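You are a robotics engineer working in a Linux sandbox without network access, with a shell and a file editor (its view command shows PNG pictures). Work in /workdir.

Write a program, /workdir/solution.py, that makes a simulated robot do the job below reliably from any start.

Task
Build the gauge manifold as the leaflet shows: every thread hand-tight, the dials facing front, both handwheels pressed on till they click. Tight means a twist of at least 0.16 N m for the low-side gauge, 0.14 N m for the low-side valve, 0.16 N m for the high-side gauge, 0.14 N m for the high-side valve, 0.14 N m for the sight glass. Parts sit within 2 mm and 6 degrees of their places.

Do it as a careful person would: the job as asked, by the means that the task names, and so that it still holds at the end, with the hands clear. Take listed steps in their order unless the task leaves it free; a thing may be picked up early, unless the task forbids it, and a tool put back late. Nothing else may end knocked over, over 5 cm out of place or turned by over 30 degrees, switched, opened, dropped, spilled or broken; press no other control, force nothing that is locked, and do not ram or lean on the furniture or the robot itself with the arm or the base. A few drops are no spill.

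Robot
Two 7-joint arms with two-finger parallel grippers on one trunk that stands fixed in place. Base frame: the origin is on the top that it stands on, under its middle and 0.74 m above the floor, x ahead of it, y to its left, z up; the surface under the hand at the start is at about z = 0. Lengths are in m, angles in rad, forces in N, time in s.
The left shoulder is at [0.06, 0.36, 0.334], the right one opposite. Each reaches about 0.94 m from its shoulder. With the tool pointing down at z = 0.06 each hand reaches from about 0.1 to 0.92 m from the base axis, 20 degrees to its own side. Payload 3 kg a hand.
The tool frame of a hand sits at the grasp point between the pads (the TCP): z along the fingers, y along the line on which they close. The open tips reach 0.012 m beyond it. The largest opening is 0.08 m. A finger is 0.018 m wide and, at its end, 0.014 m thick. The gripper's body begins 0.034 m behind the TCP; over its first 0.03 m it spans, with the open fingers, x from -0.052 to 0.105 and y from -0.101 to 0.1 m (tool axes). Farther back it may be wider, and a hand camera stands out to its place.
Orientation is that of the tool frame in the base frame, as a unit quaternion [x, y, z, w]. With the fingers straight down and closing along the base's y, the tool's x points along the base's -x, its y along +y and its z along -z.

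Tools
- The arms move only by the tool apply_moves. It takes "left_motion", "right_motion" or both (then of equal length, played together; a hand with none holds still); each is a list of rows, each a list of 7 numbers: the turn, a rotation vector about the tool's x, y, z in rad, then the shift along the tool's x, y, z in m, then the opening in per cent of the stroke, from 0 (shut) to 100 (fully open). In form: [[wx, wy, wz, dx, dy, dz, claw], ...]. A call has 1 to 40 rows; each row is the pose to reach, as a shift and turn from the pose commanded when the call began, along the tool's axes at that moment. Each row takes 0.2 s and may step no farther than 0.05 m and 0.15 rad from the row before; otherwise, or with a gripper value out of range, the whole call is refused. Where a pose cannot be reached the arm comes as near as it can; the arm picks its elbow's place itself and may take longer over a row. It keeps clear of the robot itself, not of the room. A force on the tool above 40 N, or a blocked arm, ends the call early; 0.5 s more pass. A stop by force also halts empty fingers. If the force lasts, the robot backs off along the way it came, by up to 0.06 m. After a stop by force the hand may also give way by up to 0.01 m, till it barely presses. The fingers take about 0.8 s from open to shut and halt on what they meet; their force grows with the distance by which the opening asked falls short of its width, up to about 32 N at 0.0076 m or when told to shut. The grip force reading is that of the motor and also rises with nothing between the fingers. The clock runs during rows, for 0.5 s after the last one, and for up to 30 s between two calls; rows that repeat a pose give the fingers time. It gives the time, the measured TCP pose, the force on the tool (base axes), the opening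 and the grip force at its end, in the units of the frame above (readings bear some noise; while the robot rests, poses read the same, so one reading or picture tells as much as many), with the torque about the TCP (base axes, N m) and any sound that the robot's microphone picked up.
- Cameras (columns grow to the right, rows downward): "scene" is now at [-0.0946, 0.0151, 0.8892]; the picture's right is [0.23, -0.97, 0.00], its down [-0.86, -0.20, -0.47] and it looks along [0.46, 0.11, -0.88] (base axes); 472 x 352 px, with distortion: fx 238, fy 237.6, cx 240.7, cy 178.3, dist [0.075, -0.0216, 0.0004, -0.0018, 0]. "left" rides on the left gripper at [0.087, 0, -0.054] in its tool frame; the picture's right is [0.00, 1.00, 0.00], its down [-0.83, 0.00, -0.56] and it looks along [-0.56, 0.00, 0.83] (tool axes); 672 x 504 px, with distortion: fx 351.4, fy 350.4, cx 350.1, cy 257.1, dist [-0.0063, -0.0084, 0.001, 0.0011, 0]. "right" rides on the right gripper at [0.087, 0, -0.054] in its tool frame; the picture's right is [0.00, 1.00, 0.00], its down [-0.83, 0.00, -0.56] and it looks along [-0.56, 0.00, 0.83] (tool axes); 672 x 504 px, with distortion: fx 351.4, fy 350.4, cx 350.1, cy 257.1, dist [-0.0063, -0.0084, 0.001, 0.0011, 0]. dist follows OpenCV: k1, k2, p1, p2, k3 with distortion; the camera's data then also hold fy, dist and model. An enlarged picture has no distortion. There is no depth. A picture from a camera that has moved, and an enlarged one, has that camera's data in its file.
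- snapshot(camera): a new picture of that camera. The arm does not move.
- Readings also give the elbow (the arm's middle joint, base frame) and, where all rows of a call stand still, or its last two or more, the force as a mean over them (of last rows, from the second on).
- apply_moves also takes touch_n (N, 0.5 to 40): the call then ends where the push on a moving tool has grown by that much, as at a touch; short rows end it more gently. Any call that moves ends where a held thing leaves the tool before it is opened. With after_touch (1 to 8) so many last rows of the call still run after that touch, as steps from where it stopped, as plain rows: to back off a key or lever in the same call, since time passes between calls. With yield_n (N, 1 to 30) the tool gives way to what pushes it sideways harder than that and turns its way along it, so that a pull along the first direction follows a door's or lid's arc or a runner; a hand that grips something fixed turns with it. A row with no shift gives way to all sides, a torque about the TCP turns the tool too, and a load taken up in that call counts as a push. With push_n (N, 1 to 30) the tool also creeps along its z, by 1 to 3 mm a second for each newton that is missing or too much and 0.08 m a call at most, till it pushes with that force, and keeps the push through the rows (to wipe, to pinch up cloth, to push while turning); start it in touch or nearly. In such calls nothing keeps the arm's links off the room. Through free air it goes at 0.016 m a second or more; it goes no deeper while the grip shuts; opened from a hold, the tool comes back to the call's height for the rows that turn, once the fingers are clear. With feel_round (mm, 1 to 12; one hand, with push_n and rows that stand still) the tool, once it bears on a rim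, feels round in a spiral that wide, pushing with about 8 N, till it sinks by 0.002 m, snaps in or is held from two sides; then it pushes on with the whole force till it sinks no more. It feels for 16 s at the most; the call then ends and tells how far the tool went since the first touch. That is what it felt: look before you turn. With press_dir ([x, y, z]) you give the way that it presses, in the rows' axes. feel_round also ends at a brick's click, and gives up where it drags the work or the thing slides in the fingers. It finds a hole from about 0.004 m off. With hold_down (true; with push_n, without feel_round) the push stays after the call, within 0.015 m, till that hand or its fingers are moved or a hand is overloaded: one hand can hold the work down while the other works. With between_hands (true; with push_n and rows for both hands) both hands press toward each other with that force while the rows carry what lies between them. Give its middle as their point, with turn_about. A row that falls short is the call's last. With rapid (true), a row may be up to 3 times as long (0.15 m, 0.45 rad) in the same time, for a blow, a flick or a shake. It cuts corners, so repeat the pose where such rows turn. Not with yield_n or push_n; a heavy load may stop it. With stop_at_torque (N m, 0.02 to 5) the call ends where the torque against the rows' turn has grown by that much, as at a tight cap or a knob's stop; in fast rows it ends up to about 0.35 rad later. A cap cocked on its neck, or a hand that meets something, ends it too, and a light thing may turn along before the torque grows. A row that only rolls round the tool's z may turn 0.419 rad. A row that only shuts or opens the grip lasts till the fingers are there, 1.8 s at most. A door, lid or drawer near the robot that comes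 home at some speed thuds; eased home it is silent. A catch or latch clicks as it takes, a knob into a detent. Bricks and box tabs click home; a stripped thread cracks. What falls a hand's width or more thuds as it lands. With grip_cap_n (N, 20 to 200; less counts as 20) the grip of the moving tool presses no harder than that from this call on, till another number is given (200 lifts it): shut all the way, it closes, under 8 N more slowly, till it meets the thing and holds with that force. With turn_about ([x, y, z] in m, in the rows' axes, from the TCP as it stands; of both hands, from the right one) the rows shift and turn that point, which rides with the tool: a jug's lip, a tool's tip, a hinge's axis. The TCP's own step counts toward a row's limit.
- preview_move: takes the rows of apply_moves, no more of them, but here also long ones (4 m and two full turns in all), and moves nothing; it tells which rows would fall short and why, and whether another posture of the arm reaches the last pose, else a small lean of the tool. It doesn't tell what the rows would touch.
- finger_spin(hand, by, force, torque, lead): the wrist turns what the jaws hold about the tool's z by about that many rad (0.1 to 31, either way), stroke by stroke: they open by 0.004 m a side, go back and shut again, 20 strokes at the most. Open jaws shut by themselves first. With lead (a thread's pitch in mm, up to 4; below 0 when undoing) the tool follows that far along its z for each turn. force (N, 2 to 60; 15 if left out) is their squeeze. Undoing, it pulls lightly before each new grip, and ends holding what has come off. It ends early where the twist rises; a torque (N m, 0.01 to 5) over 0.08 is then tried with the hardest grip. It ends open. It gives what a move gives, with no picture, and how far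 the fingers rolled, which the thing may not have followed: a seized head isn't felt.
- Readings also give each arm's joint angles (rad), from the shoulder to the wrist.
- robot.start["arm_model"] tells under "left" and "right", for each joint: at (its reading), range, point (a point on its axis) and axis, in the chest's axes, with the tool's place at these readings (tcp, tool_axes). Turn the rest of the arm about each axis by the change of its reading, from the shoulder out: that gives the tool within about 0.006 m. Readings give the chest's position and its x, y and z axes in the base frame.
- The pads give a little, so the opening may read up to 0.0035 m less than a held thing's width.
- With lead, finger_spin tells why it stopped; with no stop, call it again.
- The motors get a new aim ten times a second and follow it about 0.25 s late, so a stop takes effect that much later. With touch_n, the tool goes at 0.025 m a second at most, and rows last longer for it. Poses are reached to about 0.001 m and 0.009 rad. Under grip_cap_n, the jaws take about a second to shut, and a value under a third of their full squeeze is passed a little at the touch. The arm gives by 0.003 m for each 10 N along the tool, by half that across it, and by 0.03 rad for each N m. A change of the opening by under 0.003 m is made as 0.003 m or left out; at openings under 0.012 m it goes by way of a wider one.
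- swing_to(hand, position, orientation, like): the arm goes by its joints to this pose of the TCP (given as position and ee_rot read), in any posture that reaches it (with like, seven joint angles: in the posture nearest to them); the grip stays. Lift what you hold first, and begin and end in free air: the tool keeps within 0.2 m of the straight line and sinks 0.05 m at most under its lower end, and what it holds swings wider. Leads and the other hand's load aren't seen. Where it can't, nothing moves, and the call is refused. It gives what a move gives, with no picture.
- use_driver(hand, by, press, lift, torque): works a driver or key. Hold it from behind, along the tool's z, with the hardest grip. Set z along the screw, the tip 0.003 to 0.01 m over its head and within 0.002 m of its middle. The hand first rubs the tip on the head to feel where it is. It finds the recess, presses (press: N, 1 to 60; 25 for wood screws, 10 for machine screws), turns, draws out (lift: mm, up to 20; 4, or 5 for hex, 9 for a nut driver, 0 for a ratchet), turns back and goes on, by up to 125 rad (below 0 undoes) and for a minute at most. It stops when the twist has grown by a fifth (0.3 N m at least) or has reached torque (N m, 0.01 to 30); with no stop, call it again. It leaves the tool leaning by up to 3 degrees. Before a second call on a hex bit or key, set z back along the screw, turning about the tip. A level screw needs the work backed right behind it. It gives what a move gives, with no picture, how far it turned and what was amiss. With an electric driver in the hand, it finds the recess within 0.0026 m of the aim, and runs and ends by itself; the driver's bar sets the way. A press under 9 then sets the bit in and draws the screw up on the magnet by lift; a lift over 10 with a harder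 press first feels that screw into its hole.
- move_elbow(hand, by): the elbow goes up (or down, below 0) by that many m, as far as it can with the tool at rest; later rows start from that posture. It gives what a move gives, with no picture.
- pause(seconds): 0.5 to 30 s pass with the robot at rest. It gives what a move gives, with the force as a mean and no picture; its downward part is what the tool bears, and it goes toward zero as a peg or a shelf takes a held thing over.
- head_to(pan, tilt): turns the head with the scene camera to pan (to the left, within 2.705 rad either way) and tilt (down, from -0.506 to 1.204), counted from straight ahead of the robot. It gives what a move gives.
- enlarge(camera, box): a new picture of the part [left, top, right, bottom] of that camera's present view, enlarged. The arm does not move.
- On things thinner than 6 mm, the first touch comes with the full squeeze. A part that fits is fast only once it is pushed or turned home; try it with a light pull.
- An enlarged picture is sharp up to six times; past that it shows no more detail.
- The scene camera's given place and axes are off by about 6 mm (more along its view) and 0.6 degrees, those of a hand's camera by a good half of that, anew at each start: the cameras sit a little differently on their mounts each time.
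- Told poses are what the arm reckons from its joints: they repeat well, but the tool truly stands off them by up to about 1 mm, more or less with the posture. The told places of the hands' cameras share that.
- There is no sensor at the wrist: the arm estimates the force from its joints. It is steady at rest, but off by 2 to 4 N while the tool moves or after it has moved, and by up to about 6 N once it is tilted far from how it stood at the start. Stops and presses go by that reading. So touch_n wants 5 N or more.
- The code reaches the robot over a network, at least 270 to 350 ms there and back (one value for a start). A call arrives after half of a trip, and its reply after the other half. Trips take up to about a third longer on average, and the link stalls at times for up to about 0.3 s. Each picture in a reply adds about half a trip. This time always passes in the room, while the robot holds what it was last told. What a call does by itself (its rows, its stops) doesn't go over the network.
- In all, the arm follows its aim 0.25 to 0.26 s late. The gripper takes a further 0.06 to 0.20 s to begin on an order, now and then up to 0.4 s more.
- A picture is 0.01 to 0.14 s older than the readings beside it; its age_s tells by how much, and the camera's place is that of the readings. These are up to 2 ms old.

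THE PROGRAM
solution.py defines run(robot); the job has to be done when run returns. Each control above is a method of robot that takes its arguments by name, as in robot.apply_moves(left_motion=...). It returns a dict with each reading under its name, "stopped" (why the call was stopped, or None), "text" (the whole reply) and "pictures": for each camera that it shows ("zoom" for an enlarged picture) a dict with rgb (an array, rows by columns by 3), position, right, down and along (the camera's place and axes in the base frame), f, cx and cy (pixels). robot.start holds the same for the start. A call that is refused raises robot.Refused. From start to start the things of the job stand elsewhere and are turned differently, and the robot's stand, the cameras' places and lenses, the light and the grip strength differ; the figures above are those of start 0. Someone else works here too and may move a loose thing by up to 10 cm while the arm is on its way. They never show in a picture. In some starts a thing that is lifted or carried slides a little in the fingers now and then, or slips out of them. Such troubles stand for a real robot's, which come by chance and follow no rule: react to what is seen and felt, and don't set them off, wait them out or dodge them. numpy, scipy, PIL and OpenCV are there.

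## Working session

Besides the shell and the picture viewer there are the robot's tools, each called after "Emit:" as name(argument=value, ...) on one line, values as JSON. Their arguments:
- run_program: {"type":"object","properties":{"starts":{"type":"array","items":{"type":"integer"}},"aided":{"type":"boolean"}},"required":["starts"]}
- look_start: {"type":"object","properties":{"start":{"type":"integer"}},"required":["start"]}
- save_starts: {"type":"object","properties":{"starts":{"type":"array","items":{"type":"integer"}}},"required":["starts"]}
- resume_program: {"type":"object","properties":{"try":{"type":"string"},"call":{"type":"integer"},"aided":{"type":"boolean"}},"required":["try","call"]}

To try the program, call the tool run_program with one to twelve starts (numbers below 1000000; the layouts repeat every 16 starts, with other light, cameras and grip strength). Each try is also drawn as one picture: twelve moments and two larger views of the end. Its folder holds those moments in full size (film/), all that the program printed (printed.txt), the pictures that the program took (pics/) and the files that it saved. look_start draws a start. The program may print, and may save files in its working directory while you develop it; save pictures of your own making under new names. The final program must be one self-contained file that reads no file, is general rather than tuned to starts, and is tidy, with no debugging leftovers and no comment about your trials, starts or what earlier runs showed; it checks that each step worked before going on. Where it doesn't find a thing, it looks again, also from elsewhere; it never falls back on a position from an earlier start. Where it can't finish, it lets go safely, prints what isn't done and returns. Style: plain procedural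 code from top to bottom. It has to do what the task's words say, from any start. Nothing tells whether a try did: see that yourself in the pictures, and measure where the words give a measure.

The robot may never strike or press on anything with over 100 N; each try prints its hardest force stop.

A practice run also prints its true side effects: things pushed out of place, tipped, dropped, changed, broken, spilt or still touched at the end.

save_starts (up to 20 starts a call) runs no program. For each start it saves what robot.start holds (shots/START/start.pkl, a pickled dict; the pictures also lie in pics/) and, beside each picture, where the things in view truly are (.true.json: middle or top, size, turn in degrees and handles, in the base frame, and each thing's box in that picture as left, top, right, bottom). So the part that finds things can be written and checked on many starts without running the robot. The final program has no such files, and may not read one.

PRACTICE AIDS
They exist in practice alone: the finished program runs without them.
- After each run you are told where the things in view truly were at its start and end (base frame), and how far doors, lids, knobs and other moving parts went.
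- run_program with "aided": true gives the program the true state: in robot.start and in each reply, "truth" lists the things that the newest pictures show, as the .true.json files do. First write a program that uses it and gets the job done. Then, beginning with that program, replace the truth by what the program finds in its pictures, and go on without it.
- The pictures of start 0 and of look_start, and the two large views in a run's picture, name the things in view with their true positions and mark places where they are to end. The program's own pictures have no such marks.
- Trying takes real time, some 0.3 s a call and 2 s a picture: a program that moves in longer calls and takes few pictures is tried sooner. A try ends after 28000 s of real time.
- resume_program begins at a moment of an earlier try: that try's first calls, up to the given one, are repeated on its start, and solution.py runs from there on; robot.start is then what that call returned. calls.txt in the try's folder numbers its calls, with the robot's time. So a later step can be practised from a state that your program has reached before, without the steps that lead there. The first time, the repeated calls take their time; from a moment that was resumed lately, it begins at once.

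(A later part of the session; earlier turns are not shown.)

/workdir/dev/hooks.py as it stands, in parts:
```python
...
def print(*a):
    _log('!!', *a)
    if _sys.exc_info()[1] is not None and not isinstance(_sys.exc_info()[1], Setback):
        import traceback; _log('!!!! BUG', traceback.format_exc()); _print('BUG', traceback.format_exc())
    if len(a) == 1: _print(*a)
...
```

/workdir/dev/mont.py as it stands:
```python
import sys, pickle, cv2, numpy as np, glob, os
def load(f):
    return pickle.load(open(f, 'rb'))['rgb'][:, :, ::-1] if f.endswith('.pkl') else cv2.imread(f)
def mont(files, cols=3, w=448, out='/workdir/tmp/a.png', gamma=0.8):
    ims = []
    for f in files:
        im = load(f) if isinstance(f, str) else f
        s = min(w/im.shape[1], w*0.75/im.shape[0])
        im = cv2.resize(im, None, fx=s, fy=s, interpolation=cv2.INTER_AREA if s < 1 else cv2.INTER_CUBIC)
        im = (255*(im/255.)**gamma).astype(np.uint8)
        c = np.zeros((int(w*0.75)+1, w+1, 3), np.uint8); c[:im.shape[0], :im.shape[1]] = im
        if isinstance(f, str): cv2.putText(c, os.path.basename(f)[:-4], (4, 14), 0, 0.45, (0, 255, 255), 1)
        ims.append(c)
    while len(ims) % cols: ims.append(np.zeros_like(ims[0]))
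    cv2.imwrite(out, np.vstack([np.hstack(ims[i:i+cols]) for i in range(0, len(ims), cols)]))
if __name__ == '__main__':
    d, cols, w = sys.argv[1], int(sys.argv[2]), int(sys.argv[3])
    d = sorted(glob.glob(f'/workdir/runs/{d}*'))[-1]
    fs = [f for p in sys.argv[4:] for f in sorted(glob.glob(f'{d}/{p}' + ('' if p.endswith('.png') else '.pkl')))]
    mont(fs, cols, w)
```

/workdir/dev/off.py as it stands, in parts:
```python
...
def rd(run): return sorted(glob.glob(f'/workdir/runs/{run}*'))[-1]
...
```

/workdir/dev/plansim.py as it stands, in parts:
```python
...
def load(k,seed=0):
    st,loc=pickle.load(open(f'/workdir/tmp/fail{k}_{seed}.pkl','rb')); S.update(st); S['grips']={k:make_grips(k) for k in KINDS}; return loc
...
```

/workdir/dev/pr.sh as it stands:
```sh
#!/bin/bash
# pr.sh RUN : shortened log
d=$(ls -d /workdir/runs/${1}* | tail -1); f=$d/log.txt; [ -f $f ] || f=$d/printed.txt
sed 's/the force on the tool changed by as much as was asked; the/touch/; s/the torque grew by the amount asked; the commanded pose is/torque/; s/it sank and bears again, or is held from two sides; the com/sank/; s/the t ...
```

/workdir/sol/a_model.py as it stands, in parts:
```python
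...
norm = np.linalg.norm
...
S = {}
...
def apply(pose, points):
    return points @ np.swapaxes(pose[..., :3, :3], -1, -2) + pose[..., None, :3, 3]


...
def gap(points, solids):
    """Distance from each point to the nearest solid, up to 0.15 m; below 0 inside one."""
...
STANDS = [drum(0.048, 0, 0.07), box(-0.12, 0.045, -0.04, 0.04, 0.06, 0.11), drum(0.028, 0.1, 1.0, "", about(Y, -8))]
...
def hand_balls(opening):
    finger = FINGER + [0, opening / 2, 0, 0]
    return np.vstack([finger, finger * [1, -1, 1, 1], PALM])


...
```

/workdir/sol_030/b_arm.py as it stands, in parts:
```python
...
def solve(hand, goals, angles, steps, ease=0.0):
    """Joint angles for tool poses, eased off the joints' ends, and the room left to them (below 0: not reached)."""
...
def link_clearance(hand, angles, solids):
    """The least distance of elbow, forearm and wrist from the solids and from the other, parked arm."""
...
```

```bash
cd /workdir && cat > tmp/q.py <<'E'
exec(open('/workdir/dev/off.py').read())
import re
out,S['arm']=pickle.load(open(rd('032')+'/prev.pkl','rb'))
rows=[]
for o in out:
    m=re.search(r'row (\d+): ([^;]*); short by ([\d.]+) m and ([\d.]+)',o['txt'])
    if not m: print(o['txt'][:100]); continue
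    r=int(m[1])
    if 'body' not in m[2] or r<3 or float(m[3])>0.02: continue
    g=o['poses'][r-1].copy(); w=o['poses'][0][:3,3]-o['poses'][1][:3,3]; w/=norm(w); g[:3,3]+=w*float(m[3])
    b=hand_balls(o['opening']); pts=apply(g,b[:,:3]); D=np.array([gap(pts,[s])-b[:,3] for s in STANDS]); si,bi=np.unravel_index(D.argmin(),D.shape)
    q=o['q'][None]
    for pp in list(o['poses'][:r-1])+[g]: q=solve(o['hand'],pp[None],q,12)[0]
    rows.append((si,o['hand'],D.min(),b[bi],pts[bi],link_clearance(o['hand'],q,STANDS)[0],m[2]))
for r in sorted(rows,key=lambda r:(r[0],r[2])): print(r[0],r[1],'%.3f'%r[2],r[3].round(3),r[4].round(3),'link %.3f'%r[5])
E
python tmp/q.py
```

```text
0 right -0.017 [ 0.089  0.    -0.066  0.025] [0.055 0.009 0.07 ] link 0.028
0 left 0.003 [ 0.     0.076 -0.078  0.032] [ 0.081 -0.012  0.076] link 0.030
0 left 0.098 [ 0.     0.    -0.14   0.052] [0.269 0.181 0.168] link 0.046
1 left -0.027 [ 0.     0.051 -0.078  0.032] [ 0.05  -0.027  0.106] link -0.018
1 right -0.025 [ 0.     0.076 -0.078  0.032] [ 0.052 -0.041  0.11 ] link 0.012
1 right -0.025 [ 0.     0.076 -0.078  0.032] [0.043 0.047 0.106] link 0.008
1 left -0.022 [-0.046  0.011 -0.052  0.009] [ 0.032 -0.027  0.096] link 0.009
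1 left -0.021 [ 0.016 -0.07  -0.128  0.032] [ 0.008 -0.051  0.097] link -0.009
1 right -0.020 [-0.046  0.011 -0.066  0.009] [ 0.034 -0.021  0.093] link -0.003
1 right -0.020 [ 0.    -0.076 -0.078  0.032] [0.057 0.016 0.099] link 0.020
1 left -0.019 [-0.046  0.011 -0.066  0.009] [0.035 0.025 0.081] link 0.002
1 right -0.019 [-0.046  0.011 -0.052  0.009] [ 0.035 -0.022  0.098] link -0.038
1 left -0.018 [ 0.    -0.076 -0.078  0.032] [ 0.058 -0.02   0.112] link 0.060
1 left -0.018 [-0.008 -0.031 -0.043  0.012] [0.034 0.034 0.102] link 0.045
1 left -0.017 [-0.008  0.092 -0.043  0.012] [ 0.04  -0.017  0.088] link 0.069
1 right -0.016 [ 0.008  0.092 -0.043  0.012] [0.019 0.033 0.106] link -0.006
1 right -0.016 [ 0.089  0.    -0.066  0.025] [0.054 0.008 0.082] link 0.054
1 left -0.016 [-0.046 -0.011 -0.052  0.009] [0.038 0.024 0.079] link 0.025
1 left -0.015 [-0.046  0.011 -0.052  0.009] [0.029 0.026 0.104] link 0.021
1 left -0.015 [-0.046 -0.011 -0.052  0.009] [0.03  0.021 0.104] link 0.025
1 right -0.015 [ 0.008  0.092 -0.043  0.012] [ 0.042 -0.012  0.071] link 0.002
1 right -0.014 [ 0.008 -0.092 -0.043  0.012] [ 0.043 -0.004  0.089] link -0.003
1 right -0.014 [-0.016  0.07  -0.128  0.032] [0.063 0.01  0.116] link 0.038
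1 right -0.011 [ 0.089  0.    -0.066  0.025] [ 0.029 -0.016  0.124] link 0.018
1 right -0.010 [ 0.008  0.077 -0.043  0.012] [ 0.041 -0.007  0.112] link 0.003
1 right -0.009 [-0.046  0.011 -0.052  0.009] [ 0.045 -0.005  0.104] link 0.023
1 left -0.007 [-0.008 -0.031 -0.043  0.012] [0.047 0.044 0.104] link 0.015
1 right -0.007 [ 0.008 -0.077 -0.043  0.012] [0.038 0.024 0.115] link 0.021
1 right -0.003 [ 0.     0.    -0.14   0.052] [ 0.06  -0.079  0.135] link -0.009
1 right -0.001 [ 0.     0.076 -0.078  0.032] [0.011 0.071 0.091] link -0.069
2 left -0.018 [-0.016  0.07  -0.128  0.032] [ 0.011 -0.023  0.173] link 0.017
3 right -0.011 [-0.016  0.07  -0.128  0.032] [ 0.147 -0.309  0.122] link -0.048
3 right 0.006 [-0.016 -0.07  -0.128  0.032] [ 0.177 -0.345  0.068] link -0.023
3 right 0.007 [-0.016  0.07  -0.128  0.032] [ 0.159 -0.293  0.106] link -0.010
3 left 0.007 [-0.016 -0.07  -0.128  0.032] [ 0.155 -0.288  0.13 ] link 0.006
3 left 0.013 [-0.016  0.07  -0.128  0.032] [ 0.13  -0.256  0.093] link 0.004
3 right 0.017 [-0.008  0.092 -0.043  0.012] [ 0.168 -0.37   0.132] link 0.041
3 left 0.018 [ 0.008  0.092 -0.043  0.012] [ 0.058 -0.25   0.111] link 0.029
3 right 0.019 [ 0.089  0.    -0.066  0.025] [ 0.184 -0.363  0.125] link 0.013
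3 left 0.019 [ 0.    -0.076 -0.078  0.032] [ 0.17  -0.289  0.105] link 0.053
3 right 0.019 [ 0.089  0.    -0.066  0.025] [ 0.123 -0.253  0.082] link -0.034
3 right 0.020 [ 0.008 -0.092 -0.043  0.012] [ 0.17  -0.38   0.096] link 0.004
3 left 0.021 [-0.008  0.092 -0.043  0.012] [ 0.169 -0.387  0.108] link 0.080
3 left 0.021 [ 0.089  0.    -0.066  0.025] [ 0.138 -0.261  0.116] link 0.046
3 left 0.022 [ 0.089  0.    -0.066  0.025] [ 0.129 -0.253  0.098] link 0.029
3 left 0.022 [ 0.    -0.076 -0.078  0.032] [ 0.121 -0.241  0.144] link 0.047
3 left 0.023 [ 0.     0.076 -0.078  0.032] [ 0.171 -0.283  0.129] link 0.016
3 left 0.024 [ 0.    -0.076 -0.078  0.032] [ 0.153 -0.261  0.113] link 0.026
4 right -0.006 [ 0.089  0.    -0.066  0.025] [ 0.022 -0.242  0.071] link 0.002
6 left -0.019 [ 0.     0.    -0.185  0.052] [ 0.195 -0.362  0.218] link -0.052
6 left -0.009 [ 0.     0.    -0.185  0.052] [ 0.165 -0.251  0.227] link -0.019
6 left 0.017 [ 0.016  0.07  -0.128  0.032] [ 0.115 -0.233  0.2  ] link 0.080
6 right 0.031 [ 0.     0.    -0.185  0.052] [ 0.044 -0.173  0.211] link -0.031
7 right 0.006 [ 0.016  0.07  -0.128  0.032] [0.148 0.281 0.094] link -0.005
7 left 0.008 [-0.016 -0.07  -0.128  0.032] [0.174 0.325 0.118] link -0.021
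7 right 0.008 [-0.016 -0.07  -0.128  0.032] [0.179 0.372 0.141] link -0.013
7 right 0.012 [ 0.016 -0.07  -0.128  0.032] [0.109 0.246 0.139] link 0.007
7 right 0.013 [-0.016 -0.07  -0.128  0.032] [0.156 0.283 0.151] link 0.012
7 left 0.013 [ 0.089  0.    -0.066  0.025] [0.157 0.427 0.092] link -0.024
7 left 0.014 [-0.016 -0.07  -0.128  0.032] [0.097 0.241 0.152] link 0.012
7 left 0.015 [ 0.016 -0.07  -0.128  0.032] [0.186 0.357 0.147] link 0.009
7 right 0.015 [ 0.     0.076 -0.078  0.032] [0.166 0.29  0.125] link 0.026
7 right 0.015 [ 0.     0.    -0.185  0.052] [0.049 0.215 0.156] link -0.005
7 left 0.017 [-0.006  0.051  0.009  0.003] [0.058 0.26  0.022] link -0.002
7 right 0.018 [ 0.    -0.076 -0.078  0.032] [0.189 0.353 0.13 ] link -0.029
7 right 0.018 [ 0.089  0.    -0.066  0.025] [0.183 0.361 0.078] link -0.018
7 right 0.018 [ 0.089  0.    -0.066  0.025] [0.183 0.367 0.067] link -0.001
7 right 0.019 [ 0.089  0.    -0.066  0.025] [0.11  0.247 0.13 ] link 0.021
7 right 0.019 [ 0.    -0.076 -0.078  0.032] [0.19  0.345 0.121] link -0.027
7 right 0.019 [ 0.089  0.    -0.066  0.025] [0.166 0.295 0.131] link 0.019
7 right 0.020 [-0.008 -0.092 -0.043  0.012] [0.17  0.338 0.079] link 0.004
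7 right 0.020 [-0.008  0.092 -0.043  0.012] [0.062 0.248 0.083] link 0.023
7 left 0.020 [-0.008 -0.092 -0.043  0.012] [0.153 0.297 0.111] link 0.062
7 right 0.021 [ 0.008 -0.092 -0.043  0.012] [0.081 0.249 0.091] link -0.030
7 right 0.021 [-0.008  0.092 -0.043  0.012] [0.114 0.261 0.082] link 0.060
7 right 0.021 [ 0.008 -0.092 -0.043  0.012] [0.131 0.272 0.074] link 0.023
7 right 0.021 [-0.008  0.092 -0.043  0.012] [0.165 0.319 0.062] link -0.047
7 left 0.022 [-0.006 -0.031  0.009  0.003] [0.115 0.271 0.021] link 0.027
7 left 0.022 [ 0.089  0.    -0.066  0.025] [0.154 0.274 0.087] link 0.036
7 right 0.023 [ 0.089  0.    -0.066  0.025] [0.132 0.261 0.161] link 0.014
7 right 0.023 [ 0.008 -0.092 -0.043  0.012] [0.108 0.255 0.094] link 0.052
7 right 0.023 [ 0.     0.076 -0.078  0.032] [0.129 0.244 0.097] link 0.020
7 right 0.023 [ 0.089  0.    -0.066  0.025] [0.148 0.267 0.096] link 0.040
7 left 0.033 [-0.046  0.011 -0.052  0.009] [0.169 0.415 0.082] link 0.035
7 left 0.089 [-0.046  0.    -0.052  0.009] [0.237 0.347 0.091] link 0.021
8 right -0.007 [ 0.016 -0.07  -0.128  0.032] [-0.015  0.232  0.091] link -0.037
8 left 0.003 [-0.008  0.092 -0.043  0.012] [0.032 0.251 0.071] link 0.031
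8 right 0.006 [-0.008  0.092 -0.043  0.012] [0.032 0.25  0.087] link 0.014
8 right 0.015 [-0.008  0.092 -0.043  0.012] [0.043 0.245 0.082] link -0.059
8 left 0.017 [ 0.    -0.076 -0.078  0.032] [0.054 0.226 0.085] link 0.036
8 left 0.019 [ 0.006 -0.051  0.009  0.003] [0.032 0.243 0.047] link 0.023
10 right -0.003 [ 0.     0.    -0.185  0.052] [0.153 0.231 0.241] link -0.010
10 right -0.002 [ 0.     0.    -0.185  0.052] [0.183 0.315 0.194] link -0.061
10 left 0.001 [ 0.     0.    -0.185  0.052] [0.175 0.254 0.215] link 0.003
10 right 0.001 [ 0.     0.    -0.185  0.052] [0.163 0.241 0.216] link -0.007
10 left 0.003 [ 0.     0.    -0.185  0.052] [0.107 0.204 0.226] link 0.012
10 right 0.005 [ 0.     0.    -0.185  0.052] [0.122 0.205 0.233] link 0.003
10 right 0.009 [ 0.     0.    -0.185  0.052] [0.196 0.265 0.218] link 0.003
10 left 0.011 [ 0.     0.    -0.185  0.052] [0.186 0.297 0.185] link -0.031
10 right 0.017 [ 0.     0.    -0.185  0.052] [0.189 0.236 0.236] link 0.008
```

```bash
cd /workdir && dev/pr.sh 031_start35 190 | grep -v "^ \|plan_over\|stop_at_torque\|finger_spin\|SWING\|REFUSED\|take_stock" | awk -F'[[s]' '$2>=990 && $2<=1870'
```

```text
[992s #484] stop {'push_n': 30} None ['heard: snap'] z 0.0953 w 0.0 F [-5.8, -16.1, 30.7]
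[993s #486] glance low wheel p69 0.89 at [0.3555 0.2382 0.0754] tilt 0 ERR [0.5 0.2 1.4] ttilt 0 tyaw 3.0 yaw 1 moved [ 0.1 -0.4 1.3]
[993s #486] install low wheel DONE
[999s #490] measure high wheel p71 scores [0.92 0.94] at [0.234 0.102 0.008] tilt 0 ERR [ 0. -0. -0.] ttilt 0 tyaw 88.0 yaw 9
[999s #490] plan high wheel right cost 0.4 lean 0/0 across 0.037 open 0.052 gc 0.1 goal [0.3554 0.0025 0.071 ] 0
[1013s #497] pick_up high wheel p72 scores [0.92 0.92 0.94] w 0.0371
[1015s #498] DROP high wheel over the place at [ 0.0003 -0.1179 0.111 ]
[1019s #500] !! high wheel - dropped on purpose
[1054s #520] measure high wheel p77 scores [0. 0.06] at [0.3581 0.034 0.024 ] tilt 162 ERR [ 20.1 -49. -30. ] ttilt 180 tyaw 5.0 yaw -68
[1090s #538] !! high wheel - it is not to be found
[1110s #553] measure high wheel p86 scores [0.94 0.77] at [0.3389 0.0826 0.0532] tilt 162 ERR [ 0.9 -0.4 -0.8] ttilt 180 tyaw 5.0 yaw 154
[1110s #553] plan high wheel right cost 6.2 lean 43/25 across 0.037 open 0.052 gc 1.1 goal [0.2214 0.1287 0.0215] 103
[1110s #553] plan high wheel left cost 10.5 lean 53/20 across 0.037 open 0.052 gc 0.7 goal [ 0.1804 -0.0974 0.0215] 103
[1135s #561] !! high wheel - it slipped out of the fingers
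[1158s #575] measure high wheel p90 scores [0.97 0.94] at [0.3571 0.0424 0.0536] tilt 176 ERR [ 0.1 0.4 -0.4] ttilt 180 tyaw 75.0 yaw 100
[1158s #575] plan high wheel right cost 4.8 lean 37/37 across 0.037 open 0.052 gc 0.6 goal [ 0.1843 -0.0076 0.0215] 103
[1158s #575] plan high wheel left cost 9.4 lean 36/38 across 0.037 open 0.052 gc 0.1 goal [ 0.1804 -0.0224 0.0215] 103
[1205s #582] stop {'touch_n': 8} touch z 0.061 w 0.0519 F [-2.7, 1.2, 2.5]
[1210s #585] pick_up high wheel p91 scores [0.96 0.96 0.94] w 0.0371
[1210s #585] DROP high wheel after lift at [ 0.0025 -0.0773 0.1331]
[1214s #587] !! high wheel - dropped on purpose
[1231s #600] measure high wheel p94 scores [0.97 0.91] at [0.3587 0.0431 0.0546] tilt 168 ERR [ 2.7 1.1 -69.4] ttilt 180 tyaw 75.0 yaw -37
[1231s #600] plan high wheel left cost 4.5 lean 48/37 across 0.037 open 0.052 gc 0.1 goal [0.2214 0.0387 0.0215] 103
[1231s #600] plan high wheel right cost 9.9 lean 43/27 across 0.037 open 0.052 gc 1.5 goal [0.2254 0.0534 0.0215] 103
[1280s #610] pick_up high wheel p95 scores [0.94 0.97 0.86] w 0.038
[1285s #612] glance high wheel p96 0.92 at [0.2253 0.0443 0.0602] tilt 105 ERR [ 0.3 -1.7 0.2] ttilt 111 tyaw -179.0 yaw -90 moved [ 0.1 -0.9 1. ]
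[1288s #613] stop {'touch_n': 6} touch z 0.0281 w 0.038 F [3.0, -1.2, -0.7]
[1297s #619] measure high wheel p98 scores [0.95 0.95] at [0.2254 0.0539 0.0194] tilt 90 ERR [ 0.4 -0.1 0.4] ttilt 90 tyaw 172.0 yaw -91
[1297s #619] plan high wheel left cost 4.1 lean 50/40 across 0.037 open 0.052 gc 0.1 goal [0.3554 0.0025 0.071 ] 0
[1319s #629] pick_up high wheel p99 scores [0.94 0.95 0.95] w 0.0374
[1325s #632] glance high wheel p100 0.95 at [0.3577 0.0026 0.1182] tilt 2 ERR [ 2.7 -0.4 0.2] ttilt 0 tyaw 67.0 yaw 180 moved [ 2.2 -0.1 -1.2]
[1328s #634] stop {'touch_n': 6} touch z 0.0913 w 0.0374 F [0.0, 0.0, -0.6]
[1341s #635] stop {'push_n': 8, 'feel_round': 4} sank z 0.0823 w 0.0374 F [1.1, 1.3, 0.0]
[1341s #636] glance high wheel p101 0.93 at [0.3579 0.0017 0.0755] tilt 2 ERR [ 2.9 -0.3 -0.5] ttilt 0 tyaw 66.0 yaw 180 moved [ 1.1 -0. 0.1]
[1341s #636] lower_into True depth 0.0096 off [ 2.3 -0.8]
[1344s #639] glance high wheel p102 0.94 at [0.3556 0.0019 0.0762] tilt 0 ERR [ 0.6 -0.1 0.2] ttilt 0 tyaw 66.0 yaw -172 moved [ 0.2 -0.6 1.1]
[1354s #642] stop {'touch_n': 6} touch ['heard: snap'] z 0.0951 w 0.0 F [-0.6, 0.7, 0.6]
[1356s #644] glance high wheel p103 0.90 at [0.3554 0.0029 0.0756] tilt 0 ERR [0.4 0.9 1.6] ttilt 0 tyaw 66.0 yaw -0 moved [0. 0.4 1.5]
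[1356s #644] install high wheel DONE
[1365s #648] measure low gauge p105 scores [0.97 0.97] at [0.41 0.3153 0.0517] tilt 0 ERR [-0. 0.3 -0.3] ttilt 0 tyaw -90.0 yaw 2
[1365s #648] plan low gauge right cost 1.0 lean 10/10 across 0.026 open 0.044 gc 0.0 goal [0.3554 0.1725 0.04 ] 0
[1393s #658] pick_up low gauge p106 scores [0.98 0.97 0.97] w 0.0261
[1400s #661] DROP low gauge over the place at [-0.0349 0.0533 0.1095]
[1404s #663] !! low gauge - dropped on purpose
[1423s #676] measure low gauge p109 scores [0.87 0.97] at [0.2983 0.2577 0.0249] tilt 64 ERR [ 0.3 0.7 -0.1] ttilt 63 tyaw -64.0 yaw 23
[1423s #676] plan low gauge left cost 6.0 lean 10/61 across 0.063 open 0.080 gc 1.6 goal [0.4104 0.3155 0.01 ] 0
[1454s #687] stop {'touch_n': 15} touch z 0.0704 w 0.0336 F [1.1, 1.9, 20.7]
[1456s #688] !! low gauge - it slipped out of the fingers
[1481s #704] measure low gauge p113 scores [0.89 0.97] at [0.2939 0.2591 0.0247] tilt 64 ERR [-0.1 1.1 -0.3] ttilt 63 tyaw -64.0 yaw 24
[1481s #704] plan low gauge left cost 5.8 lean 10/61 across 0.063 open 0.080 gc 1.6 goal [0.4104 0.3155 0.01 ] 0
[1511s #716] pick_up low gauge p114 scores [0.97 0.87 0.98] w 0.0623
[1520s #721] DROP low gauge over the place at [0.0545 0.1952 0.0496]
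[1524s #723] !! low gauge - dropped on purpose
[1540s #736] measure low gauge p117 scores [0.99 0.99] at [0.4061 0.2941 0.0273] tilt 106 ERR [ 0.1 1.1 -0.7] ttilt 106 tyaw -43.0 yaw 24
[1540s #736] plan low gauge right cost 5.1 lean 8/30 across 0.063 open 0.080 gc 1.1 goal [0.2202 0.0685 0.0132] 90
[1540s #736] plan low gauge right cost 7.6 lean 6/20 across 0.063 open 0.080 gc 1.6 goal [0.1574 0.0854 0.0132] 90
[1574s #744] pick_up low gauge p118 scores [0.99 0.99 0.99] w 0.0563
[1575s #745] !! low gauge - it slipped out of the fingers
[1592s #759] measure low gauge p121 scores [0.99 0.99] at [0.4479 0.2802 0.0225] tilt 89 ERR [ 0.9 1.2 -0.5] ttilt 88 tyaw -97.0 yaw -29
[1592s #759] plan low gauge left cost 10.0 lean 50/62 across 0.063 open 0.072 gc 2.2 goal [ 0.4104 -0.0745 0.01 ] 0
[1617s #769] pick_up low gauge p122 scores [0.99 0.98 0.99] w 0.0623
[1619s #770] !! low gauge - it slipped out of the fingers
[1639s #784] measure low gauge p125 scores [0.96 0.99] at [0.4822 0.2929 0.0132] tilt 91 ERR [ 0.2 -0.1 0.2] ttilt 90 tyaw 153.0 yaw -112
[1639s #784] plan low gauge right cost 6.5 lean 6/10 across 0.063 open 0.080 gc 1.6 goal [0.2034 0.1604 0.0132] 90
[1639s #784] plan low gauge right cost 8.8 lean 6/10 across 0.063 open 0.080 gc 1.4 goal [0.1574 0.1604 0.0132] 90
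[1672s #791] pick_up low gauge p126 scores [0.98 0.96 0.99] w 0.0626
[1679s #793] !! low gauge - it slipped out of the fingers
[1699s #807] measure low gauge p129 scores [0.99 0.98] at [0.2231 0.1565 0.0125] tilt 88 ERR [ 0.1 0.5 -0.5] ttilt 90 tyaw 14.0 yaw 107
[1699s #807] plan low gauge left cost 6.4 lean 39/50 across 0.063 open 0.080 gc 0.9 goal [0.4104 0.3155 0.01 ] 0
[1724s #817] pick_up low gauge p130 scores [0.98 0.99 0.97] w 0.0626
[1732s #821] glance low gauge p131 0.98 at [0.4104 0.3146 0.0952] tilt 2 ERR [ 1.4 -1.4 -0.8] ttilt 2 tyaw -19.0 yaw 75 moved [-0.2 -0.9 -0.5]
[1736s #824] glance low gauge p132 0.99 at [0.4103 0.315 0.054 ] tilt 0 ERR [ 0.3 -2. 0. ] ttilt 2 tyaw -19.0 yaw 75 moved [-0. -0.1 0. ]
[1736s #824] lower_into True depth 0.0080 off [-0.2 -0.7]
[1740s #827] glance low gauge p133 0.98 at [0.4104 0.3155 0.0518] tilt 0 ERR [ 1.4 -0.5 -0.2] ttilt 0 tyaw -19.0 yaw 75 moved [-0. -0. -3.2]
[1740s #827] plan low gauge right cost 4.3 lean 10/10 across 0.026 open 0.044 gc 0.0 goal [0.3554 0.1725 0.04 ] 0
[1764s #837] pick_up low gauge p134 scores [0.98 0.98] w 0.0261
[1768s #840] glance low gauge p135 0.99 at [0.3554 0.1729 0.1257] tilt 0 ERR [ 0.4 0.9 -1.3] ttilt 0 tyaw -89.0 yaw 1 moved [-0. 0. -0.2]
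[1772s #843] glance low gauge p136 0.99 at [0.3548 0.1728 0.084 ] tilt 0 ERR [-0.2 0.8 -1. ] ttilt 0 tyaw -89.0 yaw 1 moved [ 0. -0.1 -0.3]
[1772s #843] lower_into True depth 0.0080 off [-0.9 0.3]
[1776s #846] glance low gauge p137 0.98 at [0.3553 0.1725 0.0853] tilt 0 ERR [0.3 0.5 0.3] ttilt 0 tyaw -89.0 yaw 0 moved [-0.1 -0. 0.3]
[1858s #881] glance low gauge p138 0.98 at [0.3554 0.1725 0.082 ] tilt 0 ERR [0.4 0.5 0. ] ttilt 0 tyaw -89.0 yaw 0 moved [-0. -0. 0.]
[1858s #881] screw_in low gauge turned 3.00
[1867s #885] measure low gauge p140 scores [0.89 0.97] at [0.356 0.1729 0.0821] tilt 0 ERR [1. 0.9 0.1] ttilt 0 tyaw -89.0 yaw -2
[1867s #885] install low gauge DONE
```

```bash
cd /workdir; grep -h "!!" runs/02[6-9]*/log.txt runs/030*/log.txt | sed 's/.*!! //; s/.* - //' | sort | uniq -c | sort -rn; cat > tmp/q.py <<'E'
import glob,pickle,numpy as np
for d in sorted(glob.glob('/workdir/runs/02[6-9]*')+glob.glob('/workdir/runs/030*')):
    fs=sorted(glob.glob(d+'/p*.pkl')); prev={}; touched=set()
    for f in fs:
        try: p=pickle.load(open(f,'rb'))
        except Exception: continue
        if 'truth' not in p: continue
        h=p['state'].get('held')
        if h: touched.add(h['name'])
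        for n,t in p['truth'].items():
            c=np.array(t['centre'])
            if n in prev and n not in touched and np.linalg.norm(c-prev[n])>0.006: print(d.split('/')[-1],f[-7:-4],n,prev[n],c,t.get('tilt'))
            prev[n]=c
E
python tmp/q.py
```

```text
     11 The gauge manifold is built.
     10 the fingers did not close on it as they should
     10 no grip was found for the high-side gauge
      5 it slipped out of the fingers
      4 it is no longer where it was
      2 it sits badly in the fingers
      2 it got tight in the wrong place
      2 Not done: sight glass, low-side valve, high-side valve, low-side handwheel, high-side handwheel
      1 its dial turned away from the front
      1 it has shifted too far in the fingers
      1 it could not be lifted
      1 Not done: high-side gauge
027_start10 048 high-side handwheel [ 0.168 -0.045  0.008] [ 0.145 -0.117  0.008] 0
027_start11 013 sight glass [0.334 0.068 0.011] [0.369 0.008 0.011] 0
027_start3 027 low-side gauge [0.41  0.315 0.052] [0.512 0.357 0.025] 63
027_start3 031 high-side gauge [ 0.435 -0.002  0.026] [0.421 0.008 0.013] 90
027_start3 041 low-side handwheel [0.193 0.174 0.008] [0.167 0.093 0.008] 0
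027_start5 020 low-side valve [0.304 0.002 0.013] [0.27  0.002 0.011] 90
027_start5 035 high-side valve [ 0.144 -0.206  0.011] [ 0.133 -0.207  0.011] 90
027_start8 027 high-side valve [0.416 0.243 0.011] [0.466 0.208 0.011] 90
027_start8 027 low-side gauge [0.41  0.315 0.052] [0.516 0.311 0.037] 104
028_start3 051 low-side valve [0.448 0.062 0.011] [0.503 0.062 0.012] 101
028_start3 051 high-side valve [ 0.465 -0.018  0.011] [ 0.448 -0.035  0.011] 90
029_start1 020 low-side valve [0.384 0.365 0.011] [0.384 0.372 0.011] 90
029_start1 027 low-side gauge [0.439 0.188 0.013] [0.458 0.164 0.013] 90
029_start4 012 sight glass [ 0.243 -0.004  0.011] [ 0.19  -0.005  0.011] 0
030_start22 013 sight glass [0.306 0.044 0.011] [0.261 0.081 0.012] 53
030_start22 026 low-side valve [0.136 0.131 0.011] [0.241 0.039 0.011] 90
030_start24 019 low-side valve [0.34  0.368 0.011] [0.279 0.377 0.011] 90
030_start24 079 high-side gauge [ 0.43  -0.047  0.046] [ 0.499 -0.142  0.045] 171
030_start28 019 low-side valve [0.258 0.204 0.011] [0.181 0.179 0.011] 90
```

```bash
cd /workdir && cat > tmp/q2.py <<'E'
import glob,re,collections
W=collections.defaultdict(list)
for f in sorted(glob.glob('/workdir/runs/02[6-9]*/log.txt')+glob.glob('/workdir/runs/03[01]*/log.txt')):
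    ac=None
    for l in open(f):
        m=re.search(r'plan .* across ([\d.]+)',l)
        if m: ac=m[1]
        m=re.search(r'pick_up (.*) p\d+ .* w ([\d.]+)',l)
        if m: W[m[1].split()[-1]].append(float(m[2]))
for k,v in W.items(): print(k,sorted(collections.Counter(round(x,3) for x in v).items()))
E
python tmp/q2.py
```

```text
gauge [(0.025, 1), (0.026, 48), (0.056, 1), (0.059, 1), (0.062, 13), (0.063, 16), (0.064, 1)]
glass [(0.026, 13), (0.027, 6), (0.028, 1)]
valve [(0.011, 1), (0.021, 2), (0.023, 1), (0.024, 51), (0.025, 1), (0.041, 2)]
handwheel [(0.037, 34), (0.038, 8)]
```

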